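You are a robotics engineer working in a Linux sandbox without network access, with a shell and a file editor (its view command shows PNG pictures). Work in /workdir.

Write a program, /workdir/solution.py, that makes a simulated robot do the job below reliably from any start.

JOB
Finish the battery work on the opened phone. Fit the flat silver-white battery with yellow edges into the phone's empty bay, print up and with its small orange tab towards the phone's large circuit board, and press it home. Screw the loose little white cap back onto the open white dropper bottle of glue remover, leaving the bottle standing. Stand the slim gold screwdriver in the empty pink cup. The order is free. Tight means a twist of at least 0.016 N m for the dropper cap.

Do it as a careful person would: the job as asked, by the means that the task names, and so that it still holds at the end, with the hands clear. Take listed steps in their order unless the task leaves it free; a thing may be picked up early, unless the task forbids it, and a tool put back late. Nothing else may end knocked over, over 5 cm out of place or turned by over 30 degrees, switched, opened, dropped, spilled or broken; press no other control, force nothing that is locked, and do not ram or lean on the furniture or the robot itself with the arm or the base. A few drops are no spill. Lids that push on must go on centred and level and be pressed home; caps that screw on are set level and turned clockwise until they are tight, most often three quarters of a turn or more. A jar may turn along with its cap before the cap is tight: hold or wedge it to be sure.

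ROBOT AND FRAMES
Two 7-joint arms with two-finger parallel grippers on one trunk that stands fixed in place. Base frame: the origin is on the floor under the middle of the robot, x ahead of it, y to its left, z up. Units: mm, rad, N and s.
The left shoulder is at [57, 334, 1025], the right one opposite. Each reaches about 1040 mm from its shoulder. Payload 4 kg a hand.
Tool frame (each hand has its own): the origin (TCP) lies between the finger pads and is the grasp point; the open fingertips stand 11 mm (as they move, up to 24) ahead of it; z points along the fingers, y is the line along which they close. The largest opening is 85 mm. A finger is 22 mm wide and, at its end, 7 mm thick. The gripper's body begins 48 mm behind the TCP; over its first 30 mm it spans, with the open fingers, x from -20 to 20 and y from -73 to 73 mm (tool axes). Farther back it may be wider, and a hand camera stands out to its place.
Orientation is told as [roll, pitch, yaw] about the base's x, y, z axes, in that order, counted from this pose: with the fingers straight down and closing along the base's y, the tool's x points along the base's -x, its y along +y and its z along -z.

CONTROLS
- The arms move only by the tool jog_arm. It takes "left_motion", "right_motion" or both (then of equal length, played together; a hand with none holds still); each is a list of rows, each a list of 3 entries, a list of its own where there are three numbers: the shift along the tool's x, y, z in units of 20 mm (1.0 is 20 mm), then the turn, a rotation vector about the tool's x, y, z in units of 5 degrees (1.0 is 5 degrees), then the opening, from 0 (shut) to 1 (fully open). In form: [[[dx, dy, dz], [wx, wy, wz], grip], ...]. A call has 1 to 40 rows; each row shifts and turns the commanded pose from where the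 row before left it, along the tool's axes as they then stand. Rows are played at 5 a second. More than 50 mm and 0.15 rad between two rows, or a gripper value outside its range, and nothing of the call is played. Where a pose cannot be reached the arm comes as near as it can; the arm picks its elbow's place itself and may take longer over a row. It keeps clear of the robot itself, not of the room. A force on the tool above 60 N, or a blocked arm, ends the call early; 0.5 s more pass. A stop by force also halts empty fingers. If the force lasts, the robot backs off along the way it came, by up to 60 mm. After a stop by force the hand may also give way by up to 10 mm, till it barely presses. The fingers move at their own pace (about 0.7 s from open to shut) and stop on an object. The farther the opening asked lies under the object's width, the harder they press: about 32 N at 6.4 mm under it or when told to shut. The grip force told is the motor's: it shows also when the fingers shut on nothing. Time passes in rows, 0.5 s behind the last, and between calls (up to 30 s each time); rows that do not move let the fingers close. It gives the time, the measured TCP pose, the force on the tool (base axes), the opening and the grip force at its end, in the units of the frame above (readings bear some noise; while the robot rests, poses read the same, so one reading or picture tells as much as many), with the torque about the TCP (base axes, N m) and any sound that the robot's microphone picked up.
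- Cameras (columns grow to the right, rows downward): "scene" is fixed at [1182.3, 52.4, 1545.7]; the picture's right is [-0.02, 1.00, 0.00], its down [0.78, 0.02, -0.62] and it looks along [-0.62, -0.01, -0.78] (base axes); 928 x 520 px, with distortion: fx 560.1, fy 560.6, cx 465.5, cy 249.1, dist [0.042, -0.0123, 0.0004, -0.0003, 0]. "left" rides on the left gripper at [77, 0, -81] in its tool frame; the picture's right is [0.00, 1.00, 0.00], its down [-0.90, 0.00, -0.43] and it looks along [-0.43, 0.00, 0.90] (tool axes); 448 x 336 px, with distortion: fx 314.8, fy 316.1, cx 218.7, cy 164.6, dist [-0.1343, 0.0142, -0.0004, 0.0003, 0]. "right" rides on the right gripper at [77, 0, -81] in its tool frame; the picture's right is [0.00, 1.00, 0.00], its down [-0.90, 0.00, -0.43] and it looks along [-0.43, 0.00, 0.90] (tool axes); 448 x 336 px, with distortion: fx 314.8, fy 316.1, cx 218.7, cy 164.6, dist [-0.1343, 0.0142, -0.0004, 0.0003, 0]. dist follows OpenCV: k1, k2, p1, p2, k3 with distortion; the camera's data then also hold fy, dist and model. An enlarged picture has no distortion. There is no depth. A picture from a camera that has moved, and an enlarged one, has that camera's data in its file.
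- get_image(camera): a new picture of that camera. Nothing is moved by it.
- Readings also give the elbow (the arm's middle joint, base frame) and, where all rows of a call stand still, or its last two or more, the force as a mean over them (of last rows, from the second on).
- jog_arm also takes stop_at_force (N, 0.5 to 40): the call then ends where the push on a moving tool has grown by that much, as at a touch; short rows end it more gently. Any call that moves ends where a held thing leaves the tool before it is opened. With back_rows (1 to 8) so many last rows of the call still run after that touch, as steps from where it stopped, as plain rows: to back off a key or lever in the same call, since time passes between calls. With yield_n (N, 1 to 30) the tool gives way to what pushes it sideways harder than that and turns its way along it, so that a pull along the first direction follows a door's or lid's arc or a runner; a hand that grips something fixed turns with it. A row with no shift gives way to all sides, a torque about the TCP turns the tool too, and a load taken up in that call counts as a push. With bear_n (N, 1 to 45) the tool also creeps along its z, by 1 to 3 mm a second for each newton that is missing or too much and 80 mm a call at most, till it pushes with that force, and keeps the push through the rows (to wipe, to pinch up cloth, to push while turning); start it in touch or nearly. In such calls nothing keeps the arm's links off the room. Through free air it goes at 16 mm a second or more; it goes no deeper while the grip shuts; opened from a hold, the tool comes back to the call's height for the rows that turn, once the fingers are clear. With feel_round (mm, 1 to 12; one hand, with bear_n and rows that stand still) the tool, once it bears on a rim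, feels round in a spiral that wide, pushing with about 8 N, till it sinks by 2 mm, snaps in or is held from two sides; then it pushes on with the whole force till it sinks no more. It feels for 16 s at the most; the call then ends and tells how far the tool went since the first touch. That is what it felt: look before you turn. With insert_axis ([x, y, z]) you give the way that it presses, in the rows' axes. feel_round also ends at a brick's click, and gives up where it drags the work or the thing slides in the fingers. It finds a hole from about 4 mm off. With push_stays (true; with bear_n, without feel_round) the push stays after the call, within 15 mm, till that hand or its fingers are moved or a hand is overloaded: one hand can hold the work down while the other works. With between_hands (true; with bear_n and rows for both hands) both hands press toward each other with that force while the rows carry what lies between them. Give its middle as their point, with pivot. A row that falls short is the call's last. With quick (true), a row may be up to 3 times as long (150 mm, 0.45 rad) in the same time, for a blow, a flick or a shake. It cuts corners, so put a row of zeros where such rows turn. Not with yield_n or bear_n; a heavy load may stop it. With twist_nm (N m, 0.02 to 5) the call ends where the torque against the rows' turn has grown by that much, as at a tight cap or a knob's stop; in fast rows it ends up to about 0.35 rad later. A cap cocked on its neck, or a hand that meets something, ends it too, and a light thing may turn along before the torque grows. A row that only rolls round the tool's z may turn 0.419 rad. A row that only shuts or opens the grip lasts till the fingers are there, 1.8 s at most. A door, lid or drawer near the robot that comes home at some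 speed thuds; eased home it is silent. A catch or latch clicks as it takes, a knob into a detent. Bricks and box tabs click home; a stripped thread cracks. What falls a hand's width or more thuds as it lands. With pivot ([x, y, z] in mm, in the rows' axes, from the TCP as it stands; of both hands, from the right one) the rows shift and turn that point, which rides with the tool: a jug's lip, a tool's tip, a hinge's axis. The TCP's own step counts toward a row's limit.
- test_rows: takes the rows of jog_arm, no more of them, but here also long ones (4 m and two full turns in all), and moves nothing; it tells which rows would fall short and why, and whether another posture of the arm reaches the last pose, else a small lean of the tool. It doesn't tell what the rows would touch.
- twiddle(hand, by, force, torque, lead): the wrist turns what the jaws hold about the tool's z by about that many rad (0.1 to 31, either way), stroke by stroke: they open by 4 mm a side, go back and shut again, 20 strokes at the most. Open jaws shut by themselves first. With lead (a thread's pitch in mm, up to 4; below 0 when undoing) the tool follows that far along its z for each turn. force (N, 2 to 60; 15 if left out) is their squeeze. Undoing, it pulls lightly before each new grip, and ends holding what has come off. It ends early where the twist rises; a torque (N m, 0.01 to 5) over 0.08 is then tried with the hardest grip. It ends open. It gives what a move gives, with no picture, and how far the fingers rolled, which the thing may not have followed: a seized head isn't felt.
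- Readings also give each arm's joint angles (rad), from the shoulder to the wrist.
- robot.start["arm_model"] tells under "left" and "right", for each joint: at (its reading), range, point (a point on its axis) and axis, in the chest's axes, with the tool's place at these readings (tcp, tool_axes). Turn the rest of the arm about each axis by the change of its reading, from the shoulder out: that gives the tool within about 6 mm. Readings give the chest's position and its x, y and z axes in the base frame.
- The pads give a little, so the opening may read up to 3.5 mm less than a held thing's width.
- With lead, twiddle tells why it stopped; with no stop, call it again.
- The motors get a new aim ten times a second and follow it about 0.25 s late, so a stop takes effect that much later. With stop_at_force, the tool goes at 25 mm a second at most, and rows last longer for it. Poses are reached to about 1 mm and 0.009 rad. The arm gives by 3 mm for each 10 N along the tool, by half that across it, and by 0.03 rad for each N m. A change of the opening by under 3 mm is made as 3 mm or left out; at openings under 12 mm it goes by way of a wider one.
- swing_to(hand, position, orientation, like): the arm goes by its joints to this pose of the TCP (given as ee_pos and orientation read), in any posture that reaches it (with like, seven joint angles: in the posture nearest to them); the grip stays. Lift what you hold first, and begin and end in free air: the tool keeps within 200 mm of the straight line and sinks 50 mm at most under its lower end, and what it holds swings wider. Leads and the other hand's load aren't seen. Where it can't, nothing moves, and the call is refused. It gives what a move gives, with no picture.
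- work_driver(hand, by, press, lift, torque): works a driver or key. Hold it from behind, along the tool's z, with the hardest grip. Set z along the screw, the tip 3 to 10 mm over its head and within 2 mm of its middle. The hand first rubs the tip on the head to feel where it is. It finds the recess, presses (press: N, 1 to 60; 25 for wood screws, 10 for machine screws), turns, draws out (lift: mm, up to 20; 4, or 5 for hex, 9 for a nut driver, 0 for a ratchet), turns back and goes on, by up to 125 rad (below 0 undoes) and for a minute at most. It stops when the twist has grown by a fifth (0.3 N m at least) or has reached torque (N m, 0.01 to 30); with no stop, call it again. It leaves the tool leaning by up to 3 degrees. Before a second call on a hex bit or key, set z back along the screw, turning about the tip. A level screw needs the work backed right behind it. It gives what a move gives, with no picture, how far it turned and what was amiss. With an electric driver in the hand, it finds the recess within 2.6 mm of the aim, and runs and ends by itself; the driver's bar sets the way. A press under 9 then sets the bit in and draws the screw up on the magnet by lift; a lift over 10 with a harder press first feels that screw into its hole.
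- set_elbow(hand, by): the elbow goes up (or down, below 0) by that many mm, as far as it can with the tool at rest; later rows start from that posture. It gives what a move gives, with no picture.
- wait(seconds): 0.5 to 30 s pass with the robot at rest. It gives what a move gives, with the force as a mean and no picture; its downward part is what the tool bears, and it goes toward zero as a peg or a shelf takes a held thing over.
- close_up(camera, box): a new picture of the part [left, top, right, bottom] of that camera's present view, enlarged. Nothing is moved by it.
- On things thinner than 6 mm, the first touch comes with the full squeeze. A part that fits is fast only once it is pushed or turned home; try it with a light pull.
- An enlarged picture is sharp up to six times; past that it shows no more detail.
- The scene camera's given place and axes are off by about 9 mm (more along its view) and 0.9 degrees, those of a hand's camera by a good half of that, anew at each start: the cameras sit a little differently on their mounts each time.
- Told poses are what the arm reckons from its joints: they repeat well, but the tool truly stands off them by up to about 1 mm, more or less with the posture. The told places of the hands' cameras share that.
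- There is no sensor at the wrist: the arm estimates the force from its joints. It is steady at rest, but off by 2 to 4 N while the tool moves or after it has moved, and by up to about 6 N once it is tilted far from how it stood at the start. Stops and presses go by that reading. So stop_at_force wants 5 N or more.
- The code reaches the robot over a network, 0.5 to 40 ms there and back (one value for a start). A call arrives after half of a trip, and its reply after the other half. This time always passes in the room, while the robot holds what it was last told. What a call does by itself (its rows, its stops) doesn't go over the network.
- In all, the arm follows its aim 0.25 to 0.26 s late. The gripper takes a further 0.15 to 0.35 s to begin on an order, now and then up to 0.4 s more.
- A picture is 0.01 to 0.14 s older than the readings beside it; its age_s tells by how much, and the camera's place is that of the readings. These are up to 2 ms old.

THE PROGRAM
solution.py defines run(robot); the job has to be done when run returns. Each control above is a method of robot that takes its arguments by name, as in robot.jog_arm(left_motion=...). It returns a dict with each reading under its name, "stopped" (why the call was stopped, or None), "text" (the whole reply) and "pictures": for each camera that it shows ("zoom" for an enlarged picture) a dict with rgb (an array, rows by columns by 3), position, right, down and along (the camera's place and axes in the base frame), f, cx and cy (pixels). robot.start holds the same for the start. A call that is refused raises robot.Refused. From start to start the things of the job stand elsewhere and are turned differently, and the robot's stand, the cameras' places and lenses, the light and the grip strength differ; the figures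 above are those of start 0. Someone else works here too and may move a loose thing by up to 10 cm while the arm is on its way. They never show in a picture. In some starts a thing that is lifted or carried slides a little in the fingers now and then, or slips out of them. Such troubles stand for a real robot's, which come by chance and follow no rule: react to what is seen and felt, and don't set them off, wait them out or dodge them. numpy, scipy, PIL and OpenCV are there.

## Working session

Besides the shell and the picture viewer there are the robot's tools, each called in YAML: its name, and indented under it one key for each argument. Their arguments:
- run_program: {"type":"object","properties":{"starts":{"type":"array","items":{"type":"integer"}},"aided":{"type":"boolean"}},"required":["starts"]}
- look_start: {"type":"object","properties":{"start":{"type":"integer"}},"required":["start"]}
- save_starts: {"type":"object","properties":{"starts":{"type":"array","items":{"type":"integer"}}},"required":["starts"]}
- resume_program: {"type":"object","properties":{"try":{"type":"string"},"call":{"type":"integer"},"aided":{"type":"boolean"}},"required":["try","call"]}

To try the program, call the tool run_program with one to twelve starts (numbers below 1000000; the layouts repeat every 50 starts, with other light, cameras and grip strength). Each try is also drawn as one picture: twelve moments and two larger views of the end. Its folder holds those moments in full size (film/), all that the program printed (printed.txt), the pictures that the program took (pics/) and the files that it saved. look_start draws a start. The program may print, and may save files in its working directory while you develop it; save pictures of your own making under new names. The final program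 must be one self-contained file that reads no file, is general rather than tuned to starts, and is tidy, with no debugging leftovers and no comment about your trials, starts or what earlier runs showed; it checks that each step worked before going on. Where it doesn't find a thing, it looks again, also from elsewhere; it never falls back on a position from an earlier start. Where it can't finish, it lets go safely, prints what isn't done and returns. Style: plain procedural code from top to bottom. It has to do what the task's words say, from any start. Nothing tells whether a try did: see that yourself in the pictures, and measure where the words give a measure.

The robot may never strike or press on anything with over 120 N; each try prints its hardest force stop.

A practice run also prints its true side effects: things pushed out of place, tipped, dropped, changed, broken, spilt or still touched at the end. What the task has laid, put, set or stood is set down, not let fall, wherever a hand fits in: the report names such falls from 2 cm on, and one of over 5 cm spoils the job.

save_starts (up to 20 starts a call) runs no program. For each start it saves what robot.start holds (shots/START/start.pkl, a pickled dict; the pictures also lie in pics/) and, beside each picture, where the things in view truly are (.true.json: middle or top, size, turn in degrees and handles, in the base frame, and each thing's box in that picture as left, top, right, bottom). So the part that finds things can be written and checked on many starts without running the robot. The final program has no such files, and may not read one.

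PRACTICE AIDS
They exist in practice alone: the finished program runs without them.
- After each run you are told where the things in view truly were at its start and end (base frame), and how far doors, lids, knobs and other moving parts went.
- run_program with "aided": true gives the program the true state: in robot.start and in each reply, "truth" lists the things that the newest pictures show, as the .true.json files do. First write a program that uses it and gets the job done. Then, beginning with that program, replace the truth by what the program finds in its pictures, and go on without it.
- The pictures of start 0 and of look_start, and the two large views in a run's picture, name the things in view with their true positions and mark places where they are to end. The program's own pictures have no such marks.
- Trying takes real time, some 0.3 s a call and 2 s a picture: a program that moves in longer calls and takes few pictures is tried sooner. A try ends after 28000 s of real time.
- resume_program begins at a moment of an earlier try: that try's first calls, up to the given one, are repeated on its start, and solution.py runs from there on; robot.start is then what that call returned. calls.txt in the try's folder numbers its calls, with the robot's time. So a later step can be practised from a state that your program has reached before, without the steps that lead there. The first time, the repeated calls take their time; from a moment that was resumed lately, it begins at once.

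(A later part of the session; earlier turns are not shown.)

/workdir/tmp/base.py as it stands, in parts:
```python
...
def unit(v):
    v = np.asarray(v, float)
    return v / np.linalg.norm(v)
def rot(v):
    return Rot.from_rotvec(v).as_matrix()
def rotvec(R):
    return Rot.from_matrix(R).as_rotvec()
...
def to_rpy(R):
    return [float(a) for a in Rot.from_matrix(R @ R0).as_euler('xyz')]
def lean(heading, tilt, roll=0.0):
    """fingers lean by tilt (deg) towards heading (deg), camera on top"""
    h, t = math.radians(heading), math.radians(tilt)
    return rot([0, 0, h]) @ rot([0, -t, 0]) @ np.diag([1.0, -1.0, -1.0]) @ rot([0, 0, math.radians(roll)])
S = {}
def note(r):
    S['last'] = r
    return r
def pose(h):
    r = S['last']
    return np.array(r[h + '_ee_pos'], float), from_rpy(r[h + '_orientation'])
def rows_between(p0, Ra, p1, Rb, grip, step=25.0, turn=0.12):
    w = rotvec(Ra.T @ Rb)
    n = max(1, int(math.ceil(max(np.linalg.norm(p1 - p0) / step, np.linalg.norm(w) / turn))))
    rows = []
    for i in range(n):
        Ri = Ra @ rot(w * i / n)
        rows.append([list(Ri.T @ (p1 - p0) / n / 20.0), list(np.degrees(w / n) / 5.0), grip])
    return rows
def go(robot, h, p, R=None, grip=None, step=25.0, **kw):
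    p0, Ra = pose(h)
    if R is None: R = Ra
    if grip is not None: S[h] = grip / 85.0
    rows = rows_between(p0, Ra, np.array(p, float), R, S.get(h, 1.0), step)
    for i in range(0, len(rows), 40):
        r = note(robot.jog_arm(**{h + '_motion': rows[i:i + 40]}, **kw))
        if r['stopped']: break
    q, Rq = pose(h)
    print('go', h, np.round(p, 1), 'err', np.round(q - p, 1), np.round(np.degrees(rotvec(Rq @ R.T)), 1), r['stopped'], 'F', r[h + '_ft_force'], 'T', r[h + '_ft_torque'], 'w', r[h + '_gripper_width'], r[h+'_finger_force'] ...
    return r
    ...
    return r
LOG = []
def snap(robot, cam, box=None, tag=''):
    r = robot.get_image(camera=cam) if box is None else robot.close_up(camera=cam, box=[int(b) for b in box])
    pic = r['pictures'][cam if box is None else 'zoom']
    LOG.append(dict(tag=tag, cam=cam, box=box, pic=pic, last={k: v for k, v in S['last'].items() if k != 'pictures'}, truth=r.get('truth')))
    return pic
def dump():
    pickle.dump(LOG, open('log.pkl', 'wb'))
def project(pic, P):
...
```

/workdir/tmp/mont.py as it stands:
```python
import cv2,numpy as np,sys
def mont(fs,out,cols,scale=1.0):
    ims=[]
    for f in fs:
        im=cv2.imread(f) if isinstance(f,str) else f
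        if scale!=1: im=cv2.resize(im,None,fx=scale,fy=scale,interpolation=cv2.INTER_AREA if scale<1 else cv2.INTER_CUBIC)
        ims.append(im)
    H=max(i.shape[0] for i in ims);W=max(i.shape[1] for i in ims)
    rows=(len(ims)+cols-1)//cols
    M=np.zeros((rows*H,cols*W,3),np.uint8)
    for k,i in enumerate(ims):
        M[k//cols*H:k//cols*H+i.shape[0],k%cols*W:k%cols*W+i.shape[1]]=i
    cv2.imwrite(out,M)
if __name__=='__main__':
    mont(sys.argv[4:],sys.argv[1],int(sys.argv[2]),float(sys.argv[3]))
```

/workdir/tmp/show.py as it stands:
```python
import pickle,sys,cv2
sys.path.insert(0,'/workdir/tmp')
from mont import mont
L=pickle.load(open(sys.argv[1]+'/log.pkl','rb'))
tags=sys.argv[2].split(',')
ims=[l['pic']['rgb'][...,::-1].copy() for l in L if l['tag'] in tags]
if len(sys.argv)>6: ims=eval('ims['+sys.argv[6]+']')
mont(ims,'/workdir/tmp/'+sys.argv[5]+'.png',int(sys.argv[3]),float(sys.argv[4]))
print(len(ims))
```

View /workdir/tmp/m1.png

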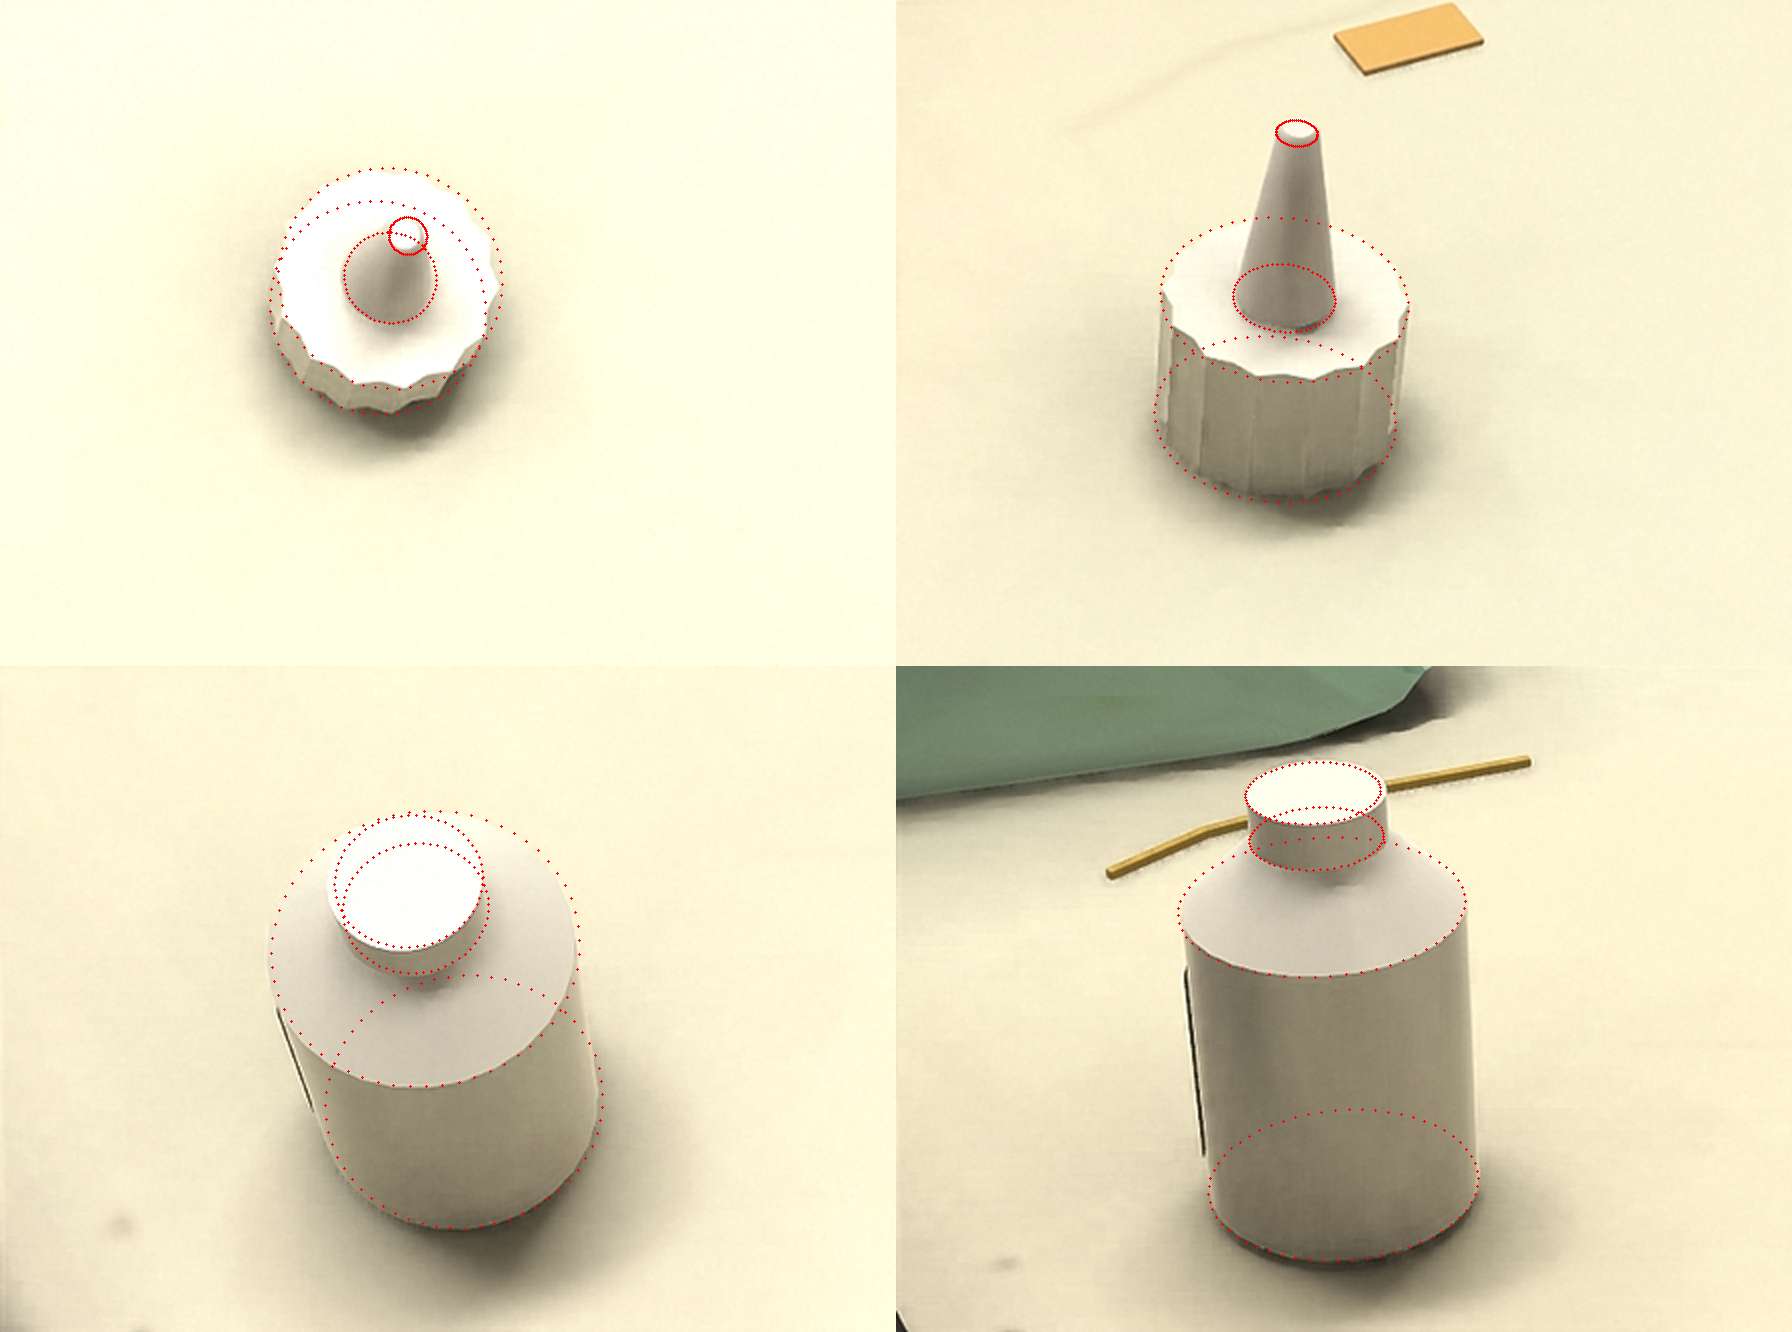

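```bash
cd /workdir; python3 - <<'E'
s=open('tmp/base.py').read()
a=s.index('def go(robot'); b=s.index('LOG = []')
s=s[:a]+'''CMD = {}
def cmd(h):
    return CMD.get(h) or pose(h)
def say(tag, h, p=None, R=None):
    r = S['last']; q, Rq = pose(h)
    if p is None: p, R = cmd(h)
    ex = {k: v for k, v in r.items() if not k.startswith(('left', 'right', 'chest')) and k not in ('text', 'pictures', 'truth', 'clock', 'stopped')}
    print(tag, np.round(q, 1), 'e', np.round(q - p, 1), np.round(np.degrees(rotvec(Rq @ R.T)), 1), r['stopped'] or '', 'F', r[h + '_ft_force'], 'T', r[h + '_ft_torque'], 'w', r[h + '_gripper_width'], r[h+'_finger_force'], 'q6', r[h + '_joint angles'][5], 't', r['clock'], ex or '')
def go(robot, h, p=None, R=None, grip=None, step=25.0, turn=0.12, tag='go', still=0, **kw):
    p0, Ra = cmd(h)
    if R is None: R = Ra
    p = p0 if p is None else np.array(p, float)
    if grip is not None: S[h] = grip / 85.0
    rows = rows_between(p0, Ra, p, R, S.get(h, 1.0), step, turn) + [[[0, 0, 0], [0, 0, 0], S.get(h, 1.0)]] * still
    for i in range(0, len(rows), 40):
        r = note(robot.jog_arm(**{h + '_motion': rows[i:i + 40]}, **kw))
        if r['stopped']: break
    CMD[h] = pose(h) if r['stopped'] else (p, R)
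    if tag: say(tag, h, p, R)
    return r
def settle(robot, h, p, R=None, tol=0.35, tries=8):
    p = np.array(p, float)
    go(robot, h, p, R, tag='', still=1)
    for i in range(tries):
        e = p - pose(h)[0]
        if np.linalg.norm(e) < tol: break
        go(robot, h, cmd(h)[0] + 0.6 * e, tag='', still=1)
    say('settle %d' % i, h, p, cmd(h)[1])
def swing(robot, h, p, R, like=None):
    kw = {} if like is None else {'like': list(like)}
    r = note(robot.swing_to(hand=h, position=[float(a) for a in p], orientation=to_rpy(R), **kw))
    CMD[h] = (np.array(p, float), R)
    say('swing', h)
    return r
def tip(w):
    return 11 + math.sqrt(57.5 ** 2 - (w / 2 - 5.5) ** 2) - 44
def corner(R, w):
    return R @ [-11.0, 0, tip(w)]
'''+s[b:]
open('tmp/base.py','w').write(s)
E
cat > tmp/e4.py <<'E'
def run(robot):
    note(robot.start)
    h = 'left'
    swing(robot, h, [600, 200, 1000], lean(-10, 25))
    for tl, w in [(15, 14), (35, 14), (55, 14), (35, 0), (35, 40)]:
        R = lean(-10, tl)
        c = np.array([770, 245, 760.]) if w < 30 else np.array([835, 175, 760.])
        go(robot, h, c + [0, 0, 50] - corner(R, w), R, w, tag='')
        go(robot, h, c + [0, 0, 5] - corner(R, w), R, w, still=2)
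        r = go(robot, h, c + [0, 0, -6] - corner(R, w), R, step=1.0, stop_at_force=6)
        note(robot.wait(seconds=0.5)); say('wait', h)
        p, Rm = pose(h)
        print('   corner z', (p + corner(Rm, r['left_gripper_width']))[2])
        if tl == 35 and w == 14:
            print(r['text'])
            for i in range(3):
                go(robot, h, cmd(h)[0] - [0, 0, 1], still=3)
                p, Rm = pose(h)
                print('   corner z', (p + corner(Rm, r['left_gripper_width']))[2])
        go(robot, h, c + [0, 0, 50] - corner(R, w), R, w)
E
cat tmp/base.py tmp/e4.py > solution.py
```

```text
(no output)
```

run_program:
  starts: [1]
  aided: true

```text
start 1: the program ran to its end; ended at 51 s after 29 calls; force stops 0; side effects: none; picture: runs/006_start1/film.png
truly, at the start (base frame, mm): opened phone middle [851.0, -37.0, 772.0], turned -99.0 degrees; glue remover bottle middle [864.0, 225.0, 779.0], turned 62.0 degrees; precision screwdriver middle [775.0, -153.0, 767.0], turned 0.0 degrees; cup top [825.0, -160.0, 767.0], turned -90.0 degrees; temperature down key middle [793.0, -273.0, 868.0], slid to -0.0 (shut 0.0, open 2.0); temperature up key middle [783.0, -295.0, 868.0], slid to -0.0 (shut 0.0, open 2.0); air flow dial middle [783.0, -282.0, 834.0], turned to 120.0 degrees (shut 0.0, open 240.0); hot air handpiece middle [780.0, -389.0, 854.0], turned -108.0 degrees; pen cup middle [825.0, -160.0, 793.0], turned -90.0 degrees; charging port board middle [782.0, -26.0, 768.0], turned -99.0 degrees; glue wad middle [831.0, -194.0, 763.0], turned -91.0 degrees; near clamp screw middle [786.0, 293.0, 772.0], turned to -0.0 degrees (shut -3240.0, open 3240.0); hot air station middle [838.0, -351.0, 843.0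], turned -114.0 degrees; volume key middle [858.0, -100.0, 764.0], turned -90.0 degrees; dropper cap middle [790.0, 200.0, 770.0], turned -90.0 degrees; earthing lead middle [744.0, -350.0, 701.0]
truly, at the end (base frame, mm): opened phone middle [851.0, -37.0, 772.0], turned -99.0 degrees; glue remover bottle middle [864.0, 225.0, 779.0], turned 62.0 degrees; precision screwdriver middle [775.0, -153.0, 767.0], turned 0.0 degrees; cup top [825.0, -160.0, 767.0], turned -90.0 degrees; dropper cap middle [790.0, 200.0, 770.0], turned -90.0 degrees; foam scrap middle [897.0, 148.0, 761.0], turned -90.0 degrees; phone battery middle [817.0, 85.0, 765.0], turned -90.0 degrees; near holder jaw middle [834.0, 299.0, 776.0], slid to 0.0 (shut -18.0, open 18.0); near clamp screw middle [786.0, 293.0, 772.0], turned to -0.0 degrees (shut -3240.0, open 3240.0); board holder middle [868.0, 315.0, 770.0], turned -83.0 degrees; far holder jaw middle [903.0, 308.0, 776.0], slid to 0.0 (shut -18.0, open 18.0); dropper cap middle [995.0, 163.0, 811.0], turned -90.0 degrees; flux bottle middle [995.0, 163.0, 780.0], turned -90.0 degrees; double-sided tape roll middle [989.0, 106.0, 803.0], turned -114.0 degrees; pry tool middle [998.0, 96.0, 820.0], turned -84.0 degrees; amber tape roll middle [997.0, 107.0, 801.0], turned -124.0 degrees
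truly, parts that move: temperature down key slides from 0 (shut) to 2 (open) mm: -0 at the start, -0 to -0 on the way, -0 at the end; temperature up key slides from 0 (shut) to 2 (open) mm: -0 at the start, -0 to -0 on the way, -0 at the end; air flow dial turns from 0 (shut) to 240 (open) degrees: 120 at the start, 120 to 120 on the way, 120 at the end; near clamp screw turns from -3240 (shut) to 3240 (open) degrees: -0 at the start, -0 to -0 on the way, -0 at the end; near holder jaw slides from -18 (shut) to 18 (open) mm: 0 at the start, 0 to 0 on the way, 0 at the end; far holder jaw slides from -18 (shut) to 18 (open) mm: 0 at the start, 0 to 0 on the way, 0 at the end; far clamp screw turns from -3240 (shut) to 3240 (open) degrees: 0 at the start, 0 to 0 on the way, 0 at the end
go [756.8 247.2 782.4] e [ 0.3 -0.2  5.3] [ 0.1 -0.3 -0.3] stopped in row 11 (left hand): the force on the tool changed by as much as was asked; the commanded pose now lies on the row's line, as far along as the tool got F [-1.6, 1.0, 0.1] T [0.02, -0.24, -0.13] w 14.4 0.0 q6 -0.649 t 33.7 {'stopped in row 11 (left hand)': "the force on the tool changed by as much as was asked; the commanded pose now lies on the row's line, as far along as the tool got"}
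wait [756.9 247.1 782.4] e [ 0.1 -0.1  0. ] [0. 0. 0.]  F [-1.4, 1.0, -0.5] T [0.03, -0.24, -0.14] w 14.4 0.0 q6 -0.651 t 34.8 
   corner z 759.4073912698904
go [756.2 247.3 832.5] e [-0.3 -0.1 -0.6] [ 0.1 -0.   0.2]  F [-0.8, 1.0, -3.2] T [-0.01, -0.58, -0.17] w 14.4 0.0 q6 -0.555 t 35.9 
go [764.4 246.1 791.6] e [-0.8  0.3  0.4] [-0.2  0.2  0.2]  F [0.9, 0.3, -1.2] T [0.07, -0.06, -0.02] w 0.0 29.9 q6 0.108 t 38.6 
go [764.7 246.2 785.7] e [-0.5  0.4  5.5] [-0.2  0.2  0.2] stopped in row 10 (left hand): the force on the tool changed by as much as was asked; the commanded pose now lies on the row's line, as far along as the tool got F [-0.2, 1.7, 0.5] T [-0.07, -0.04, -0.08] w 0.0 30.3 q6 0.098 t 41.1 {'stopped in row 10 (left hand)': "the force on the tool changed by as much as was asked; the commanded pose now lies on the row's line, as far along as the tool got"}
wait [764.9 246.  785.7] e [ 0.2 -0.2  0. ] [0. 0. 0.]  F [0.0, 1.6, 0.2] T [-0.08, -0.04, -0.07] w 0.0 29.8 q6 0.098 t 42.1 
   corner z 759.5236552980303
go [764.5 245.9 835.5] e [-0.7  0.1 -0.7] [ 0.1 -0.2  0.2]  F [0.2, 0.2, -1.3] T [0.1, -0.2, -0.03] w 0.0 30.1 q6 0.195 t 43.3 
go [831.5 175.6 789.4] e [ 0.4 -0.1 -0.5] [ 0.1 -0.   0.1]  F [-0.8, 0.5, -0.9] T [-0.03, -0.18, -0.05] w 40.0 0.0 q6 0.321 t 45.9 
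go [830.9 175.7 784.5] e [-0.2  0.   5.6] [-0. -0. -0.] stopped in row 11 (left hand): the force on the tool changed by as much as was asked; the commanded pose now lies on the row's line, as far along as the tool got F [-1.0, 0.6, 0.9] T [0.03, -0.1, 0.03] w 40.0 0.1 q6 0.311 t 48.7 {'stopped in row 11 (left hand)': "the force on the tool changed by as much as was asked; the commanded pose now lies on the row's line, as far along as the tool got"}
wait [830.9 175.6 784.5] e [ 0.  -0.1  0. ] [ 0.1 -0.   0.1]  F [-0.8, 0.1, 0.4] T [0.03, -0.13, 0.04] w 40.0 0.0 q6 0.309 t 49.8 
   corner z 759.6442285102496
go [831.  175.9 834.1] e [-0.1  0.2 -0.8] [ 0.1 -0.   0.1]  F [-0.4, 0.0, -1.8] T [-0.01, -0.26, 0.08] w 40.0 0.0 q6 0.405 t 50.9
```

```bash
cd /workdir; cat runs/006*/printed.txt | grep -v "^right\|^chest\|^left_" | cut -c1-330
```

```text
swing [600.1 199.9 999.9] e [ 0.1 -0.1 -0.1] [-0.  -0.2  0.1]  F [-1.0, 0.5, -1.4] T [-0.06, -0.21, -0.08] w 85.2 0.1 q6 0.672 t 7.9 
go [774.  243.9 791.4] e [-0.2 -0.4 -0.1] [-0.  -0.   0.1]  F [0.8, 0.8, -0.5] T [-0.07, 0.2, 0.05] w 14.4 0.1 q6 0.829 t 11.9 
go [774.2 244.4 786. ] e [-0.   0.1  5.5] [-0.  -0.   0.1] stopped in row 10 (left hand): the force on the tool changed by as much as was asked; the commanded pose now lies on the row's line, as far along as the tool got F [-0.2, 0.8, 1.2] T [-0.04, 0.15, 0.1] w 14.4 0.1 q6 0.82 t 14.4 {'stopped in row 10 (left hand)': "the forc
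wait [774.4 244.4 786. ] e [0.2 0.  0. ] [0. 0. 0.]  F [0.1, 0.7, 0.7] T [-0.05, 0.14, 0.09] w 14.4 0.1 q6 0.82 t 15.4 
   corner z 759.511226984271
go [773.9 244.2 836.6] e [-0.3 -0.1  0.1] [-0.  -0.   0.1]  F [1.7, -1.5, -0.9] T [0.27, 0.25, 0.16] w 14.4 0.0 q6 0.918 t 16.6 
go [764.6 245.9 791.9] e [-0.4  0.   0.5] [-0.2  0.  -0.1]  F [-0.7, -0.2, 0.1] T [0.17, -0.1, 0.05] w 14.4 0.1 q6 0.106 t 19.2 
go [764.7 246.3 785.9] e [-0.3  0.4  5.5] [-0.1  0.1 -0. ] stopped in row 11 (left hand): the force on the tool changed by as much as was asked; the commanded pose now lies on the row's line, as far along as the tool got F [-0.9, 0.8, 0.7] T [0.1, -0.03, 0.01] w 14.4 0.0 q6 0.094 t 22.0 {'stopped in row 11 (left hand)': "the for
wait [764.9 246.3 785.9] e [0.2 0.  0. ] [-0.  -0.1 -0.1]  F [-0.6, 0.8, 0.1] T [0.09, -0.04, 0.01] w 14.4 0.1 q6 0.094 t 23.0 
   corner z 759.5427421147346
clock: 22.0
left joints allow a turn about the tool's z of: [4.189, -4.363]
stopped in row 11 (left hand): the force on the tool changed by as much as was asked; the commanded pose now lies on the row's line, as far along as the tool got
go [765.1 246.2 785.9] e [ 0.4 -0.1  1. ] [-0.  -0.1 -0.2]  F [-0.2, 0.3, 2.2] T [0.12, -0.08, 0.02] w 14.4 0.1 q6 0.091 t 24.4 
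   corner z 759.5427421147346
go [765.1 246.2 785.8] e [ 0.4 -0.1  1.9] [-0.  -0.2 -0.1]  F [-1.1, 0.4, 3.8] T [0.13, -0.08, 0.02] w 14.4 0.0 q6 0.091 t 25.7 
   corner z 759.4477863492716
go [765.1 246.2 785.8] e [ 0.4 -0.1  2.9] [-0.  -0.2 -0.1]  F [-1.9, 0.5, 5.2] T [0.13, -0.07, 0.02] w 14.4 0.0 q6 0.089 t 27.0 
   corner z 759.4477863492716
go [763.8 246.1 835.9] e [-1.2  0.2 -0.5] [ 0.1 -0.  -0.1]  F [-0.6, 0.3, -2.4] T [0.0, -0.33, -0.03] w 14.4 0.1 q6 0.206 t 28.2 
go [756.6 247.2 788.2] e [ 0.1 -0.2  0.1] [ 0.1 -0.3 -0.3]  F [-1.0, 1.7, 0.4] T [-0.05, -0.12, -0.19] w 14.4 0.1 q6 -0.642 t 31.0 
go [756.8 247.2 782.4] e [ 0.3 -0.2  5.3] [ 0.1 -0.3 -0.3] stopped in row 11 (left hand): the force on the tool changed by as much as was asked; the commanded pose now lies on the row's line, as far along as the tool got F [-1.6, 1.0, 0.1] T [0.02, -0.24, -0.13] w 14.4 0.0 q6 -0.649 t 33.7 {'stopped in row 11 (left hand)': "the 
wait [756.9 247.1 782.4] e [ 0.1 -0.1  0. ] [0. 0. 0.]  F [-1.4, 1.0, -0.5] T [0.03, -0.24, -0.14] w 14.4 0.0 q6 -0.651 t 34.8 
   corner z 759.4073912698904
go [756.2 247.3 832.5] e [-0.3 -0.1 -0.6] [ 0.1 -0.   0.2]  F [-0.8, 1.0, -3.2] T [-0.01, -0.58, -0.17] w 14.4 0.0 q6 -0.555 t 35.9 
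go [764.4 246.1 791.6] e [-0.8  0.3  0.4] [-0.2  0.2  0.2]  F [0.9, 0.3, -1.2] T [0.07, -0.06, -0.02] w 0.0 29.9 q6 0.108 t 38.6 
go [764.7 246.2 785.7] e [-0.5  0.4  5.5] [-0.2  0.2  0.2] stopped in row 10 (left hand): the force on the tool changed by as much as was asked; the commanded pose now lies on the row's line, as far along as the tool got F [-0.2, 1.7, 0.5] T [-0.07, -0.04, -0.08] w 0.0 30.3 q6 0.098 t 41.1 {'stopped in row 10 (left hand)': "the 
wait [764.9 246.  785.7] e [ 0.2 -0.2  0. ] [0. 0. 0.]  F [0.0, 1.6, 0.2] T [-0.08, -0.04, -0.07] w 0.0 29.8 q6 0.098 t 42.1 
   corner z 759.5236552980303
go [764.5 245.9 835.5] e [-0.7  0.1 -0.7] [ 0.1 -0.2  0.2]  F [0.2, 0.2, -1.3] T [0.1, -0.2, -0.03] w 0.0 30.1 q6 0.195 t 43.3 
go [831.5 175.6 789.4] e [ 0.4 -0.1 -0.5] [ 0.1 -0.   0.1]  F [-0.8, 0.5, -0.9] T [-0.03, -0.18, -0.05] w 40.0 0.0 q6 0.321 t 45.9 
go [830.9 175.7 784.5] e [-0.2  0.   5.6] [-0. -0. -0.] stopped in row 11 (left hand): the force on the tool changed by as much as was asked; the commanded pose now lies on the row's line, as far along as the tool got F [-1.0, 0.6, 0.9] T [0.03, -0.1, 0.03] w 40.0 0.1 q6 0.311 t 48.7 {'stopped in row 11 (left hand)': "the force 
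wait [830.9 175.6 784.5] e [ 0.  -0.1  0. ] [ 0.1 -0.   0.1]  F [-0.8, 0.1, 0.4] T [0.03, -0.13, 0.04] w 40.0 0.0 q6 0.309 t 49.8 
   corner z 759.6442285102496
go [831.  175.9 834.1] e [-0.1  0.2 -0.8] [ 0.1 -0.   0.1]  F [-0.4, 0.0, -1.8] T [-0.01, -0.26, 0.08] w 40.0 0.0 q6 0.405 t 50.9 
```

```bash
cd /workdir; python3 - <<'E'
s=open('tmp/base.py').read()
s=s.replace("if not k.startswith(('left', 'right', 'chest'))","if not k.startswith(('left', 'right', 'chest', 'stopped'))").replace("r['stopped'] or ''","(r['stopped'] or '')[:110]")
open('tmp/base.py','w').write(s)
E
cat > tmp/e5.py <<'E'
def shots(robot, P, tag):
    sc = robot.start['pictures']['scene']
    u = project(sc, P)
    snap(robot, 'scene', [u[0] - 50, u[1] - 28, u[0] + 50, u[1] + 28], 's')
    snap(robot, 'left', [219 - 50, 240 - 37, 219 + 50, 240 + 38], 'h')
    print(tag, [(t['name'], t['centre'], t.get('yaw'), t.get('tilt')) for t in LOG[-1]['truth'] if t['name'] in ('dropper cap', 'glue remover bottle')])
def turn_about(robot, h, P, deg, n, **kw):
    p0, Ra = cmd(h)
    rows = []
    p, R = p0, Ra
    for i in range(n):
        Q = rot([0, 0, math.radians(deg) / n])
        p1, R1 = P + Q @ (p - P), Q @ R
        rows += rows_between(p, R, p1, R1, S[h], 50, 0.15)
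        p, R = p1, R1
    r = note(robot.jog_arm(**{h + '_motion': rows}, **kw))
    CMD[h] = pose(h) if r['stopped'] else (p, R)
    say('turn', h, p, R)
    return r
def run(robot):
    note(robot.start)
    h = 'left'
    cap = np.array([789.7, 199.1, 759.5]); bot = np.array([863.9, 223.85, 759.5])
    swing(robot, h, [600, 200, 1000], lean(-10, 25))
    R = lean(-8, 35)
    fw = unit([R[0, 2], R[1, 2], 0])
    g = cap + [0, 0, 2.0] - 0.5 * fw - corner(R, 13)
    go(robot, h, g + [0, 0, 50], R, 28)
    settle(robot, h, g)
    shots(robot, cap, 'at cap')
    go(robot, h, grip=8, still=3)
    off = cap - pose(h)[0]
    shots(robot, cap, 'gripped')
    go(robot, h, g + [0, 0, 48])
    R = lean(20, 35); off = rot([0, 0, math.radians(28)]) @ off
    go(robot, h, bot + [0, 0, 46] - off, R)
    settle(robot, h, bot + [0, 0, 41] - off)
    shots(robot, bot + [0, 0, 35], 'over')
    go(robot, h, cmd(h)[0] - [0, 0, 14], step=0.7, stop_at_force=5)
    print('cap bottom', pose(h)[0] + off - bot)
    shots(robot, bot + [0, 0, 35], 'down')
    go(robot, h, cmd(h)[0] - [0, 0, 4], still=2)
    print('cap bottom', pose(h)[0] + off - bot)
    for k in range(4):
        turn_about(robot, h, bot, -14, 4)
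        shots(robot, bot + [0, 0, 35], 'turned')
        print('   z', (pose(h)[0] + off - bot)[2])
    dump()
E
cat tmp/base.py tmp/e5.py > solution.py
```

```text
(no output)
```

run_program:
  starts: [1]
  aided: true

```text
start 1: the program ran to its end; ended at 33 s after 36 calls; force stops 0; side effects: remover dropper/cap is still touched; picture: runs/007_start1/film.png
truly, at the start (base frame, mm): opened phone middle [851.0, -37.0, 772.0], turned -99.0 degrees; glue remover bottle middle [864.0, 225.0, 779.0], turned 62.0 degrees; precision screwdriver middle [775.0, -153.0, 767.0], turned 0.0 degrees; cup top [825.0, -160.0, 767.0], turned -90.0 degrees; temperature down key middle [793.0, -273.0, 868.0], slid to -0.0 (shut 0.0, open 2.0); temperature up key middle [783.0, -295.0, 868.0], slid to -0.0 (shut 0.0, open 2.0); air flow dial middle [783.0, -282.0, 834.0], turned to 120.0 degrees (shut 0.0, open 240.0); hot air handpiece middle [780.0, -389.0, 854.0], turned -108.0 degrees; pen cup middle [825.0, -160.0, 793.0], turned -90.0 degrees; charging port board middle [782.0, -26.0, 768.0], turned -99.0 degrees; glue wad middle [831.0, -194.0, 763.0], turned -91.0 degrees; near clamp screw middle [786.0, 293.0, 772.0], turned to -0.0 degrees (shut -3240.0, open 3240.0); hot air station middle [838.0, -351.0, 843.0], turned -114.0 degrees; volume key middle [858.0, -100.0, 764.0], turned -90.0 degrees; dropper cap middle [790.0, 200.0, 770.0], turned -90.0 degrees; earthing lead middle [744.0, -350.0, 701.0]
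truly, at the end (base frame, mm): opened phone middle [851.0, -37.0, 772.0], turned -99.0 degrees; glue remover bottle middle [865.0, 223.0, 779.0], turned 60.0 degrees; precision screwdriver middle [775.0, -153.0, 767.0], turned 0.0 degrees; cup top [825.0, -160.0, 767.0], turned -90.0 degrees; dropper cap middle [865.0, 223.0, 810.0], turned -117.0 degrees; near holder jaw middle [834.0, 299.0, 776.0], slid to 0.0 (shut -18.0, open 18.0); far holder jaw middle [903.0, 308.0, 776.0], slid to 0.0 (shut -18.0, open 18.0); board holder middle [868.0, 315.0, 770.0], turned -83.0 degrees; foam scrap middle [897.0, 148.0, 761.0], turned -90.0 degrees; near clamp screw middle [786.0, 293.0, 772.0], turned to -0.0 degrees (shut -3240.0, open 3240.0); far clamp screw middle [952.0, 315.0, 772.0], turned to 0.0 degrees (shut -3240.0, open 3240.0); dropper cap middle [995.0, 163.0, 811.0], turned -90.0 degrees; flux bottle middle [995.0, 163.0, 780.0], turned -90.0 degrees; phone battery middle [817.0, 85.0, 765.0], turned -90.0 degrees; double-sided tape roll middle [989.0, 106.0, 803.0], turned -114.0 degrees; amber tape roll middle [997.0, 107.0, 801.0], turned -124.0 degrees
truly, parts that move: temperature down key slides from 0 (shut) to 2 (open) mm: -0 at the start, -0 to -0 on the way, -0 at the end; temperature up key slides from 0 (shut) to 2 (open) mm: -0 at the start, -0 to -0 on the way, -0 at the end; air flow dial turns from 0 (shut) to 240 (open) degrees: 120 at the start, 120 to 120 on the way, 120 at the end; near clamp screw turns from -3240 (shut) to 3240 (open) degrees: -0 at the start, -0 to -0 on the way, -0 at the end; near holder jaw slides from -18 (shut) to 18 (open) mm: 0 at the start, 0 to 0 on the way, 0 at the end; far holder jaw slides from -18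 (shut) to 18 (open) mm: 0 at the start, 0 to 0 on the way, 0 at the end; far clamp screw turns from -3240 (shut) to 3240 (open) degrees: 0 at the start, 0 to 0 on the way, 0 at the end
0.0, 0), ('dropper cap', [995.0, 163.0, 811.0], -90.0, 0)]
go [784.7 199.3 836.4] e [ 0.5 -0.6  0.5] [ 0.1 -0.1 -0. ]  F [-1.1, 1.9, -0.3] T [-0.19, -0.23, -0.14] w 13.2 23.2 q6 0.25 t 15.6 
go [859.4 222.  833.7] e [ 0.6 -0.2  0. ] [-0.1 -0.1  0.1]  F [-1.5, 1.8, -1.0] T [-0.18, -0.4, -0.22] w 13.2 23.4 q6 0.644 t 17.1 
settle 6 [858.9 222.  828.9] e [ 0.1 -0.2  0.2] [-0.1 -0.2 -0. ]  F [-1.1, 1.7, -0.6] T [-0.2, -0.31, -0.2] w 13.2 23.6 q6 0.632 t 23.7 
over [('glue remover bottle', [864.0, 224.0, 780.0], 62.0, 0), ('dropper cap', [864.0, 224.0, 812.0], -61.0, 0), ('dropper cap', [995.0, 163.0, 811.0], -90.0, 0)]
go [859.6 221.6 828. ] e [ 1.  -0.6 13.2] [-0.1 -0.2 -0. ] stopped in row 7 (left hand): the force on the tool changed by as much as was asked; the commanded pose now li F [0.3, 2.2, 1.3] T [-0.29, 0.0, -0.18] w 13.2 23.4 q6 0.634 t 25.8 
cap bottom [ 0.80214665 -0.55645355 40.3       ]
down [('glue remover bottle', [865.0, 223.0, 779.0], 62.0, 0), ('dropper cap', [865.0, 223.0, 811.0], -61.0, 0), ('dropper cap', [995.0, 163.0, 811.0], -90.0, 0)]
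go [859.3 222.1 828. ] e [-0.3  0.5  4. ] [ 0.1 -0.3  0.1]  F [0.8, 1.6, 4.7] T [-0.23, -0.06, -0.13] w 13.2 23.0 q6 0.62 t 27.0 
cap bottom [ 0.50214665 -0.05645355 40.3       ]
turn [859.5 223.3 827.7] e [0.3 0.6 3.7] [ 0.1 -0.   0.1]  F [-1.1, 0.6, 2.2] T [0.0, -0.39, -0.03] w 13.2 23.7 q6 0.476 t 28.4 
turned [('glue remover bottle', [865.0, 224.0, 779.0], 61.0, 0), ('dropper cap', [865.0, 224.0, 811.0], -75.0, 0), ('dropper cap', [995.0, 163.0, 811.0], -90.0, 0)]
   z 40.0
turn [859.2 224.4 827.8] e [0.2 0.5 3.8] [ 0.1 -0.2  0.2]  F [0.5, 0.9, 2.3] T [-0.08, -0.24, -0.16] w 13.2 22.3 q6 0.421 t 29.8 
turned [('glue remover bottle', [865.0, 224.0, 779.0], 61.0, 0), ('dropper cap', [865.0, 224.0, 811.0], -89.0, 0), ('dropper cap', [995.0, 163.0, 811.0], -90.0, 0)]
   z 40.09999999999991
turn [859.4 225.8 827.7] e [0.2 0.7 3.7] [ 0.2 -0.1  0.2]  F [-0.3, -0.1, 2.7] T [0.09, -0.04, -0.02] w 13.2 23.2 q6 0.48 t 31.2 
turned [('glue remover bottle', [865.0, 224.0, 779.0], 60.0, 0), ('dropper cap', [865.0, 224.0, 810.0], -103.0, 0), ('dropper cap', [995.0, 163.0, 811.0], -90.0, 0)]
   z 40.0
turn [860.1 226.7 827.6] e [0.5 0.5 3.6] [-0.  -0.2 -0.2]  F [-1.0, -0.1, 2.3] T [0.0, -0.26, -0.02] w 13.2 23.2 q6 0.632 t 32.7 
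turned [('glue remover bottle', [865.0, 223.0, 779.0], 60.0, 0), ('dropper cap', [865.0, 223.0, 810.0], -117.0, 0), ('dropper cap', [995.0, 163.0, 811.0], -90.0, 0)]
   z 39.89999999999998
```

```bash
cd /workdir; cat runs/007*/printed.txt | cut -c1-330; python3 tmp/show.py runs/007_start1 s 4 0.5 m1;  python3 tmp/show.py runs/007_start1 h 4 1.035 m2; python3 tmp/mont.py tmp/m1.png 1 1 tmp/m1.png tmp/m2.png
```

```text
swing [600.1 199.9 999.9] e [ 0.1 -0.1 -0.1] [-0.  -0.2  0.1]  F [-1.0, 0.5, -1.4] T [-0.06, -0.21, -0.08] w 85.2 0.1 q6 0.672 t 7.9 
go [784.3 199.8 838.3] e [ 0.1 -0.1  0.4] [ 0.1 -0.1 -0. ]  F [-0.1, 1.3, -0.9] T [-0.14, -0.13, -0.15] w 28.0 0.1 q6 0.255 t 10.4 
settle 1 [784.4 200.  787.7] e [ 0.2  0.1 -0.2] [ 0.1 -0.1 -0. ]  F [0.3, 1.4, -0.3] T [-0.16, 0.05, -0.01] w 28.0 0.1 q6 0.15 t 12.5 
at cap [('glue remover bottle', [864.0, 225.0, 779.0], 62.0, 0), ('dropper cap', [790.0, 200.0, 770.0], -90.0, 0), ('dropper cap', [995.0, 163.0, 811.0], -90.0, 0)]
go [784.4 200.  787.7] e [ 0.3  0.4 -0.4] [ 0.1 -0.1 -0. ]  F [0.4, 1.3, -0.3] T [-0.15, 0.04, 0.0] w 13.2 22.8 q6 0.15 t 14.6 
gripped [('glue remover bottle', [864.0, 225.0, 779.0], 62.0, 0), ('dropper cap', [790.0, 199.0, 771.0], -90.0, 0), ('dropper cap', [995.0, 163.0, 811.0], -90.0, 0)]
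go [784.7 199.3 836.4] e [ 0.5 -0.6  0.5] [ 0.1 -0.1 -0. ]  F [-1.1, 1.9, -0.3] T [-0.19, -0.23, -0.14] w 13.2 23.2 q6 0.25 t 15.6 
go [859.4 222.  833.7] e [ 0.6 -0.2  0. ] [-0.1 -0.1  0.1]  F [-1.5, 1.8, -1.0] T [-0.18, -0.4, -0.22] w 13.2 23.4 q6 0.644 t 17.1 
settle 6 [858.9 222.  828.9] e [ 0.1 -0.2  0.2] [-0.1 -0.2 -0. ]  F [-1.1, 1.7, -0.6] T [-0.2, -0.31, -0.2] w 13.2 23.6 q6 0.632 t 23.7 
over [('glue remover bottle', [864.0, 224.0, 780.0], 62.0, 0), ('dropper cap', [864.0, 224.0, 812.0], -61.0, 0), ('dropper cap', [995.0, 163.0, 811.0], -90.0, 0)]
go [859.6 221.6 828. ] e [ 1.  -0.6 13.2] [-0.1 -0.2 -0. ] stopped in row 7 (left hand): the force on the tool changed by as much as was asked; the commanded pose now li F [0.3, 2.2, 1.3] T [-0.29, 0.0, -0.18] w 13.2 23.4 q6 0.634 t 25.8 
cap bottom [ 0.80214665 -0.55645355 40.3       ]
down [('glue remover bottle', [865.0, 223.0, 779.0], 62.0, 0), ('dropper cap', [865.0, 223.0, 811.0], -61.0, 0), ('dropper cap', [995.0, 163.0, 811.0], -90.0, 0)]
go [859.3 222.1 828. ] e [-0.3  0.5  4. ] [ 0.1 -0.3  0.1]  F [0.8, 1.6, 4.7] T [-0.23, -0.06, -0.13] w 13.2 23.0 q6 0.62 t 27.0 
cap bottom [ 0.50214665 -0.05645355 40.3       ]
turn [859.5 223.3 827.7] e [0.3 0.6 3.7] [ 0.1 -0.   0.1]  F [-1.1, 0.6, 2.2] T [0.0, -0.39, -0.03] w 13.2 23.7 q6 0.476 t 28.4 
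turned [('glue remover bottle', [865.0, 224.0, 779.0], 61.0, 0), ('dropper cap', [865.0, 224.0, 811.0], -75.0, 0), ('dropper cap', [995.0, 163.0, 811.0], -90.0, 0)]
   z 40.0
turn [859.2 224.4 827.8] e [0.2 0.5 3.8] [ 0.1 -0.2  0.2]  F [0.5, 0.9, 2.3] T [-0.08, -0.24, -0.16] w 13.2 22.3 q6 0.421 t 29.8 
turned [('glue remover bottle', [865.0, 224.0, 779.0], 61.0, 0), ('dropper cap', [865.0, 224.0, 811.0], -89.0, 0), ('dropper cap', [995.0, 163.0, 811.0], -90.0, 0)]
   z 40.09999999999991
turn [859.4 225.8 827.7] e [0.2 0.7 3.7] [ 0.2 -0.1  0.2]  F [-0.3, -0.1, 2.7] T [0.09, -0.04, -0.02] w 13.2 23.2 q6 0.48 t 31.2 
turned [('glue remover bottle', [865.0, 224.0, 779.0], 60.0, 0), ('dropper cap', [865.0, 224.0, 810.0], -103.0, 0), ('dropper cap', [995.0, 163.0, 811.0], -90.0, 0)]
   z 40.0
turn [860.1 226.7 827.6] e [0.5 0.5 3.6] [-0.  -0.2 -0.2]  F [-1.0, -0.1, 2.3] T [0.0, -0.26, -0.02] w 13.2 23.2 q6 0.632 t 32.7 
turned [('glue remover bottle', [865.0, 223.0, 779.0], 60.0, 0), ('dropper cap', [865.0, 223.0, 810.0], -117.0, 0), ('dropper cap', [995.0, 163.0, 811.0], -90.0, 0)]
   z 39.89999999999998
8
8
```

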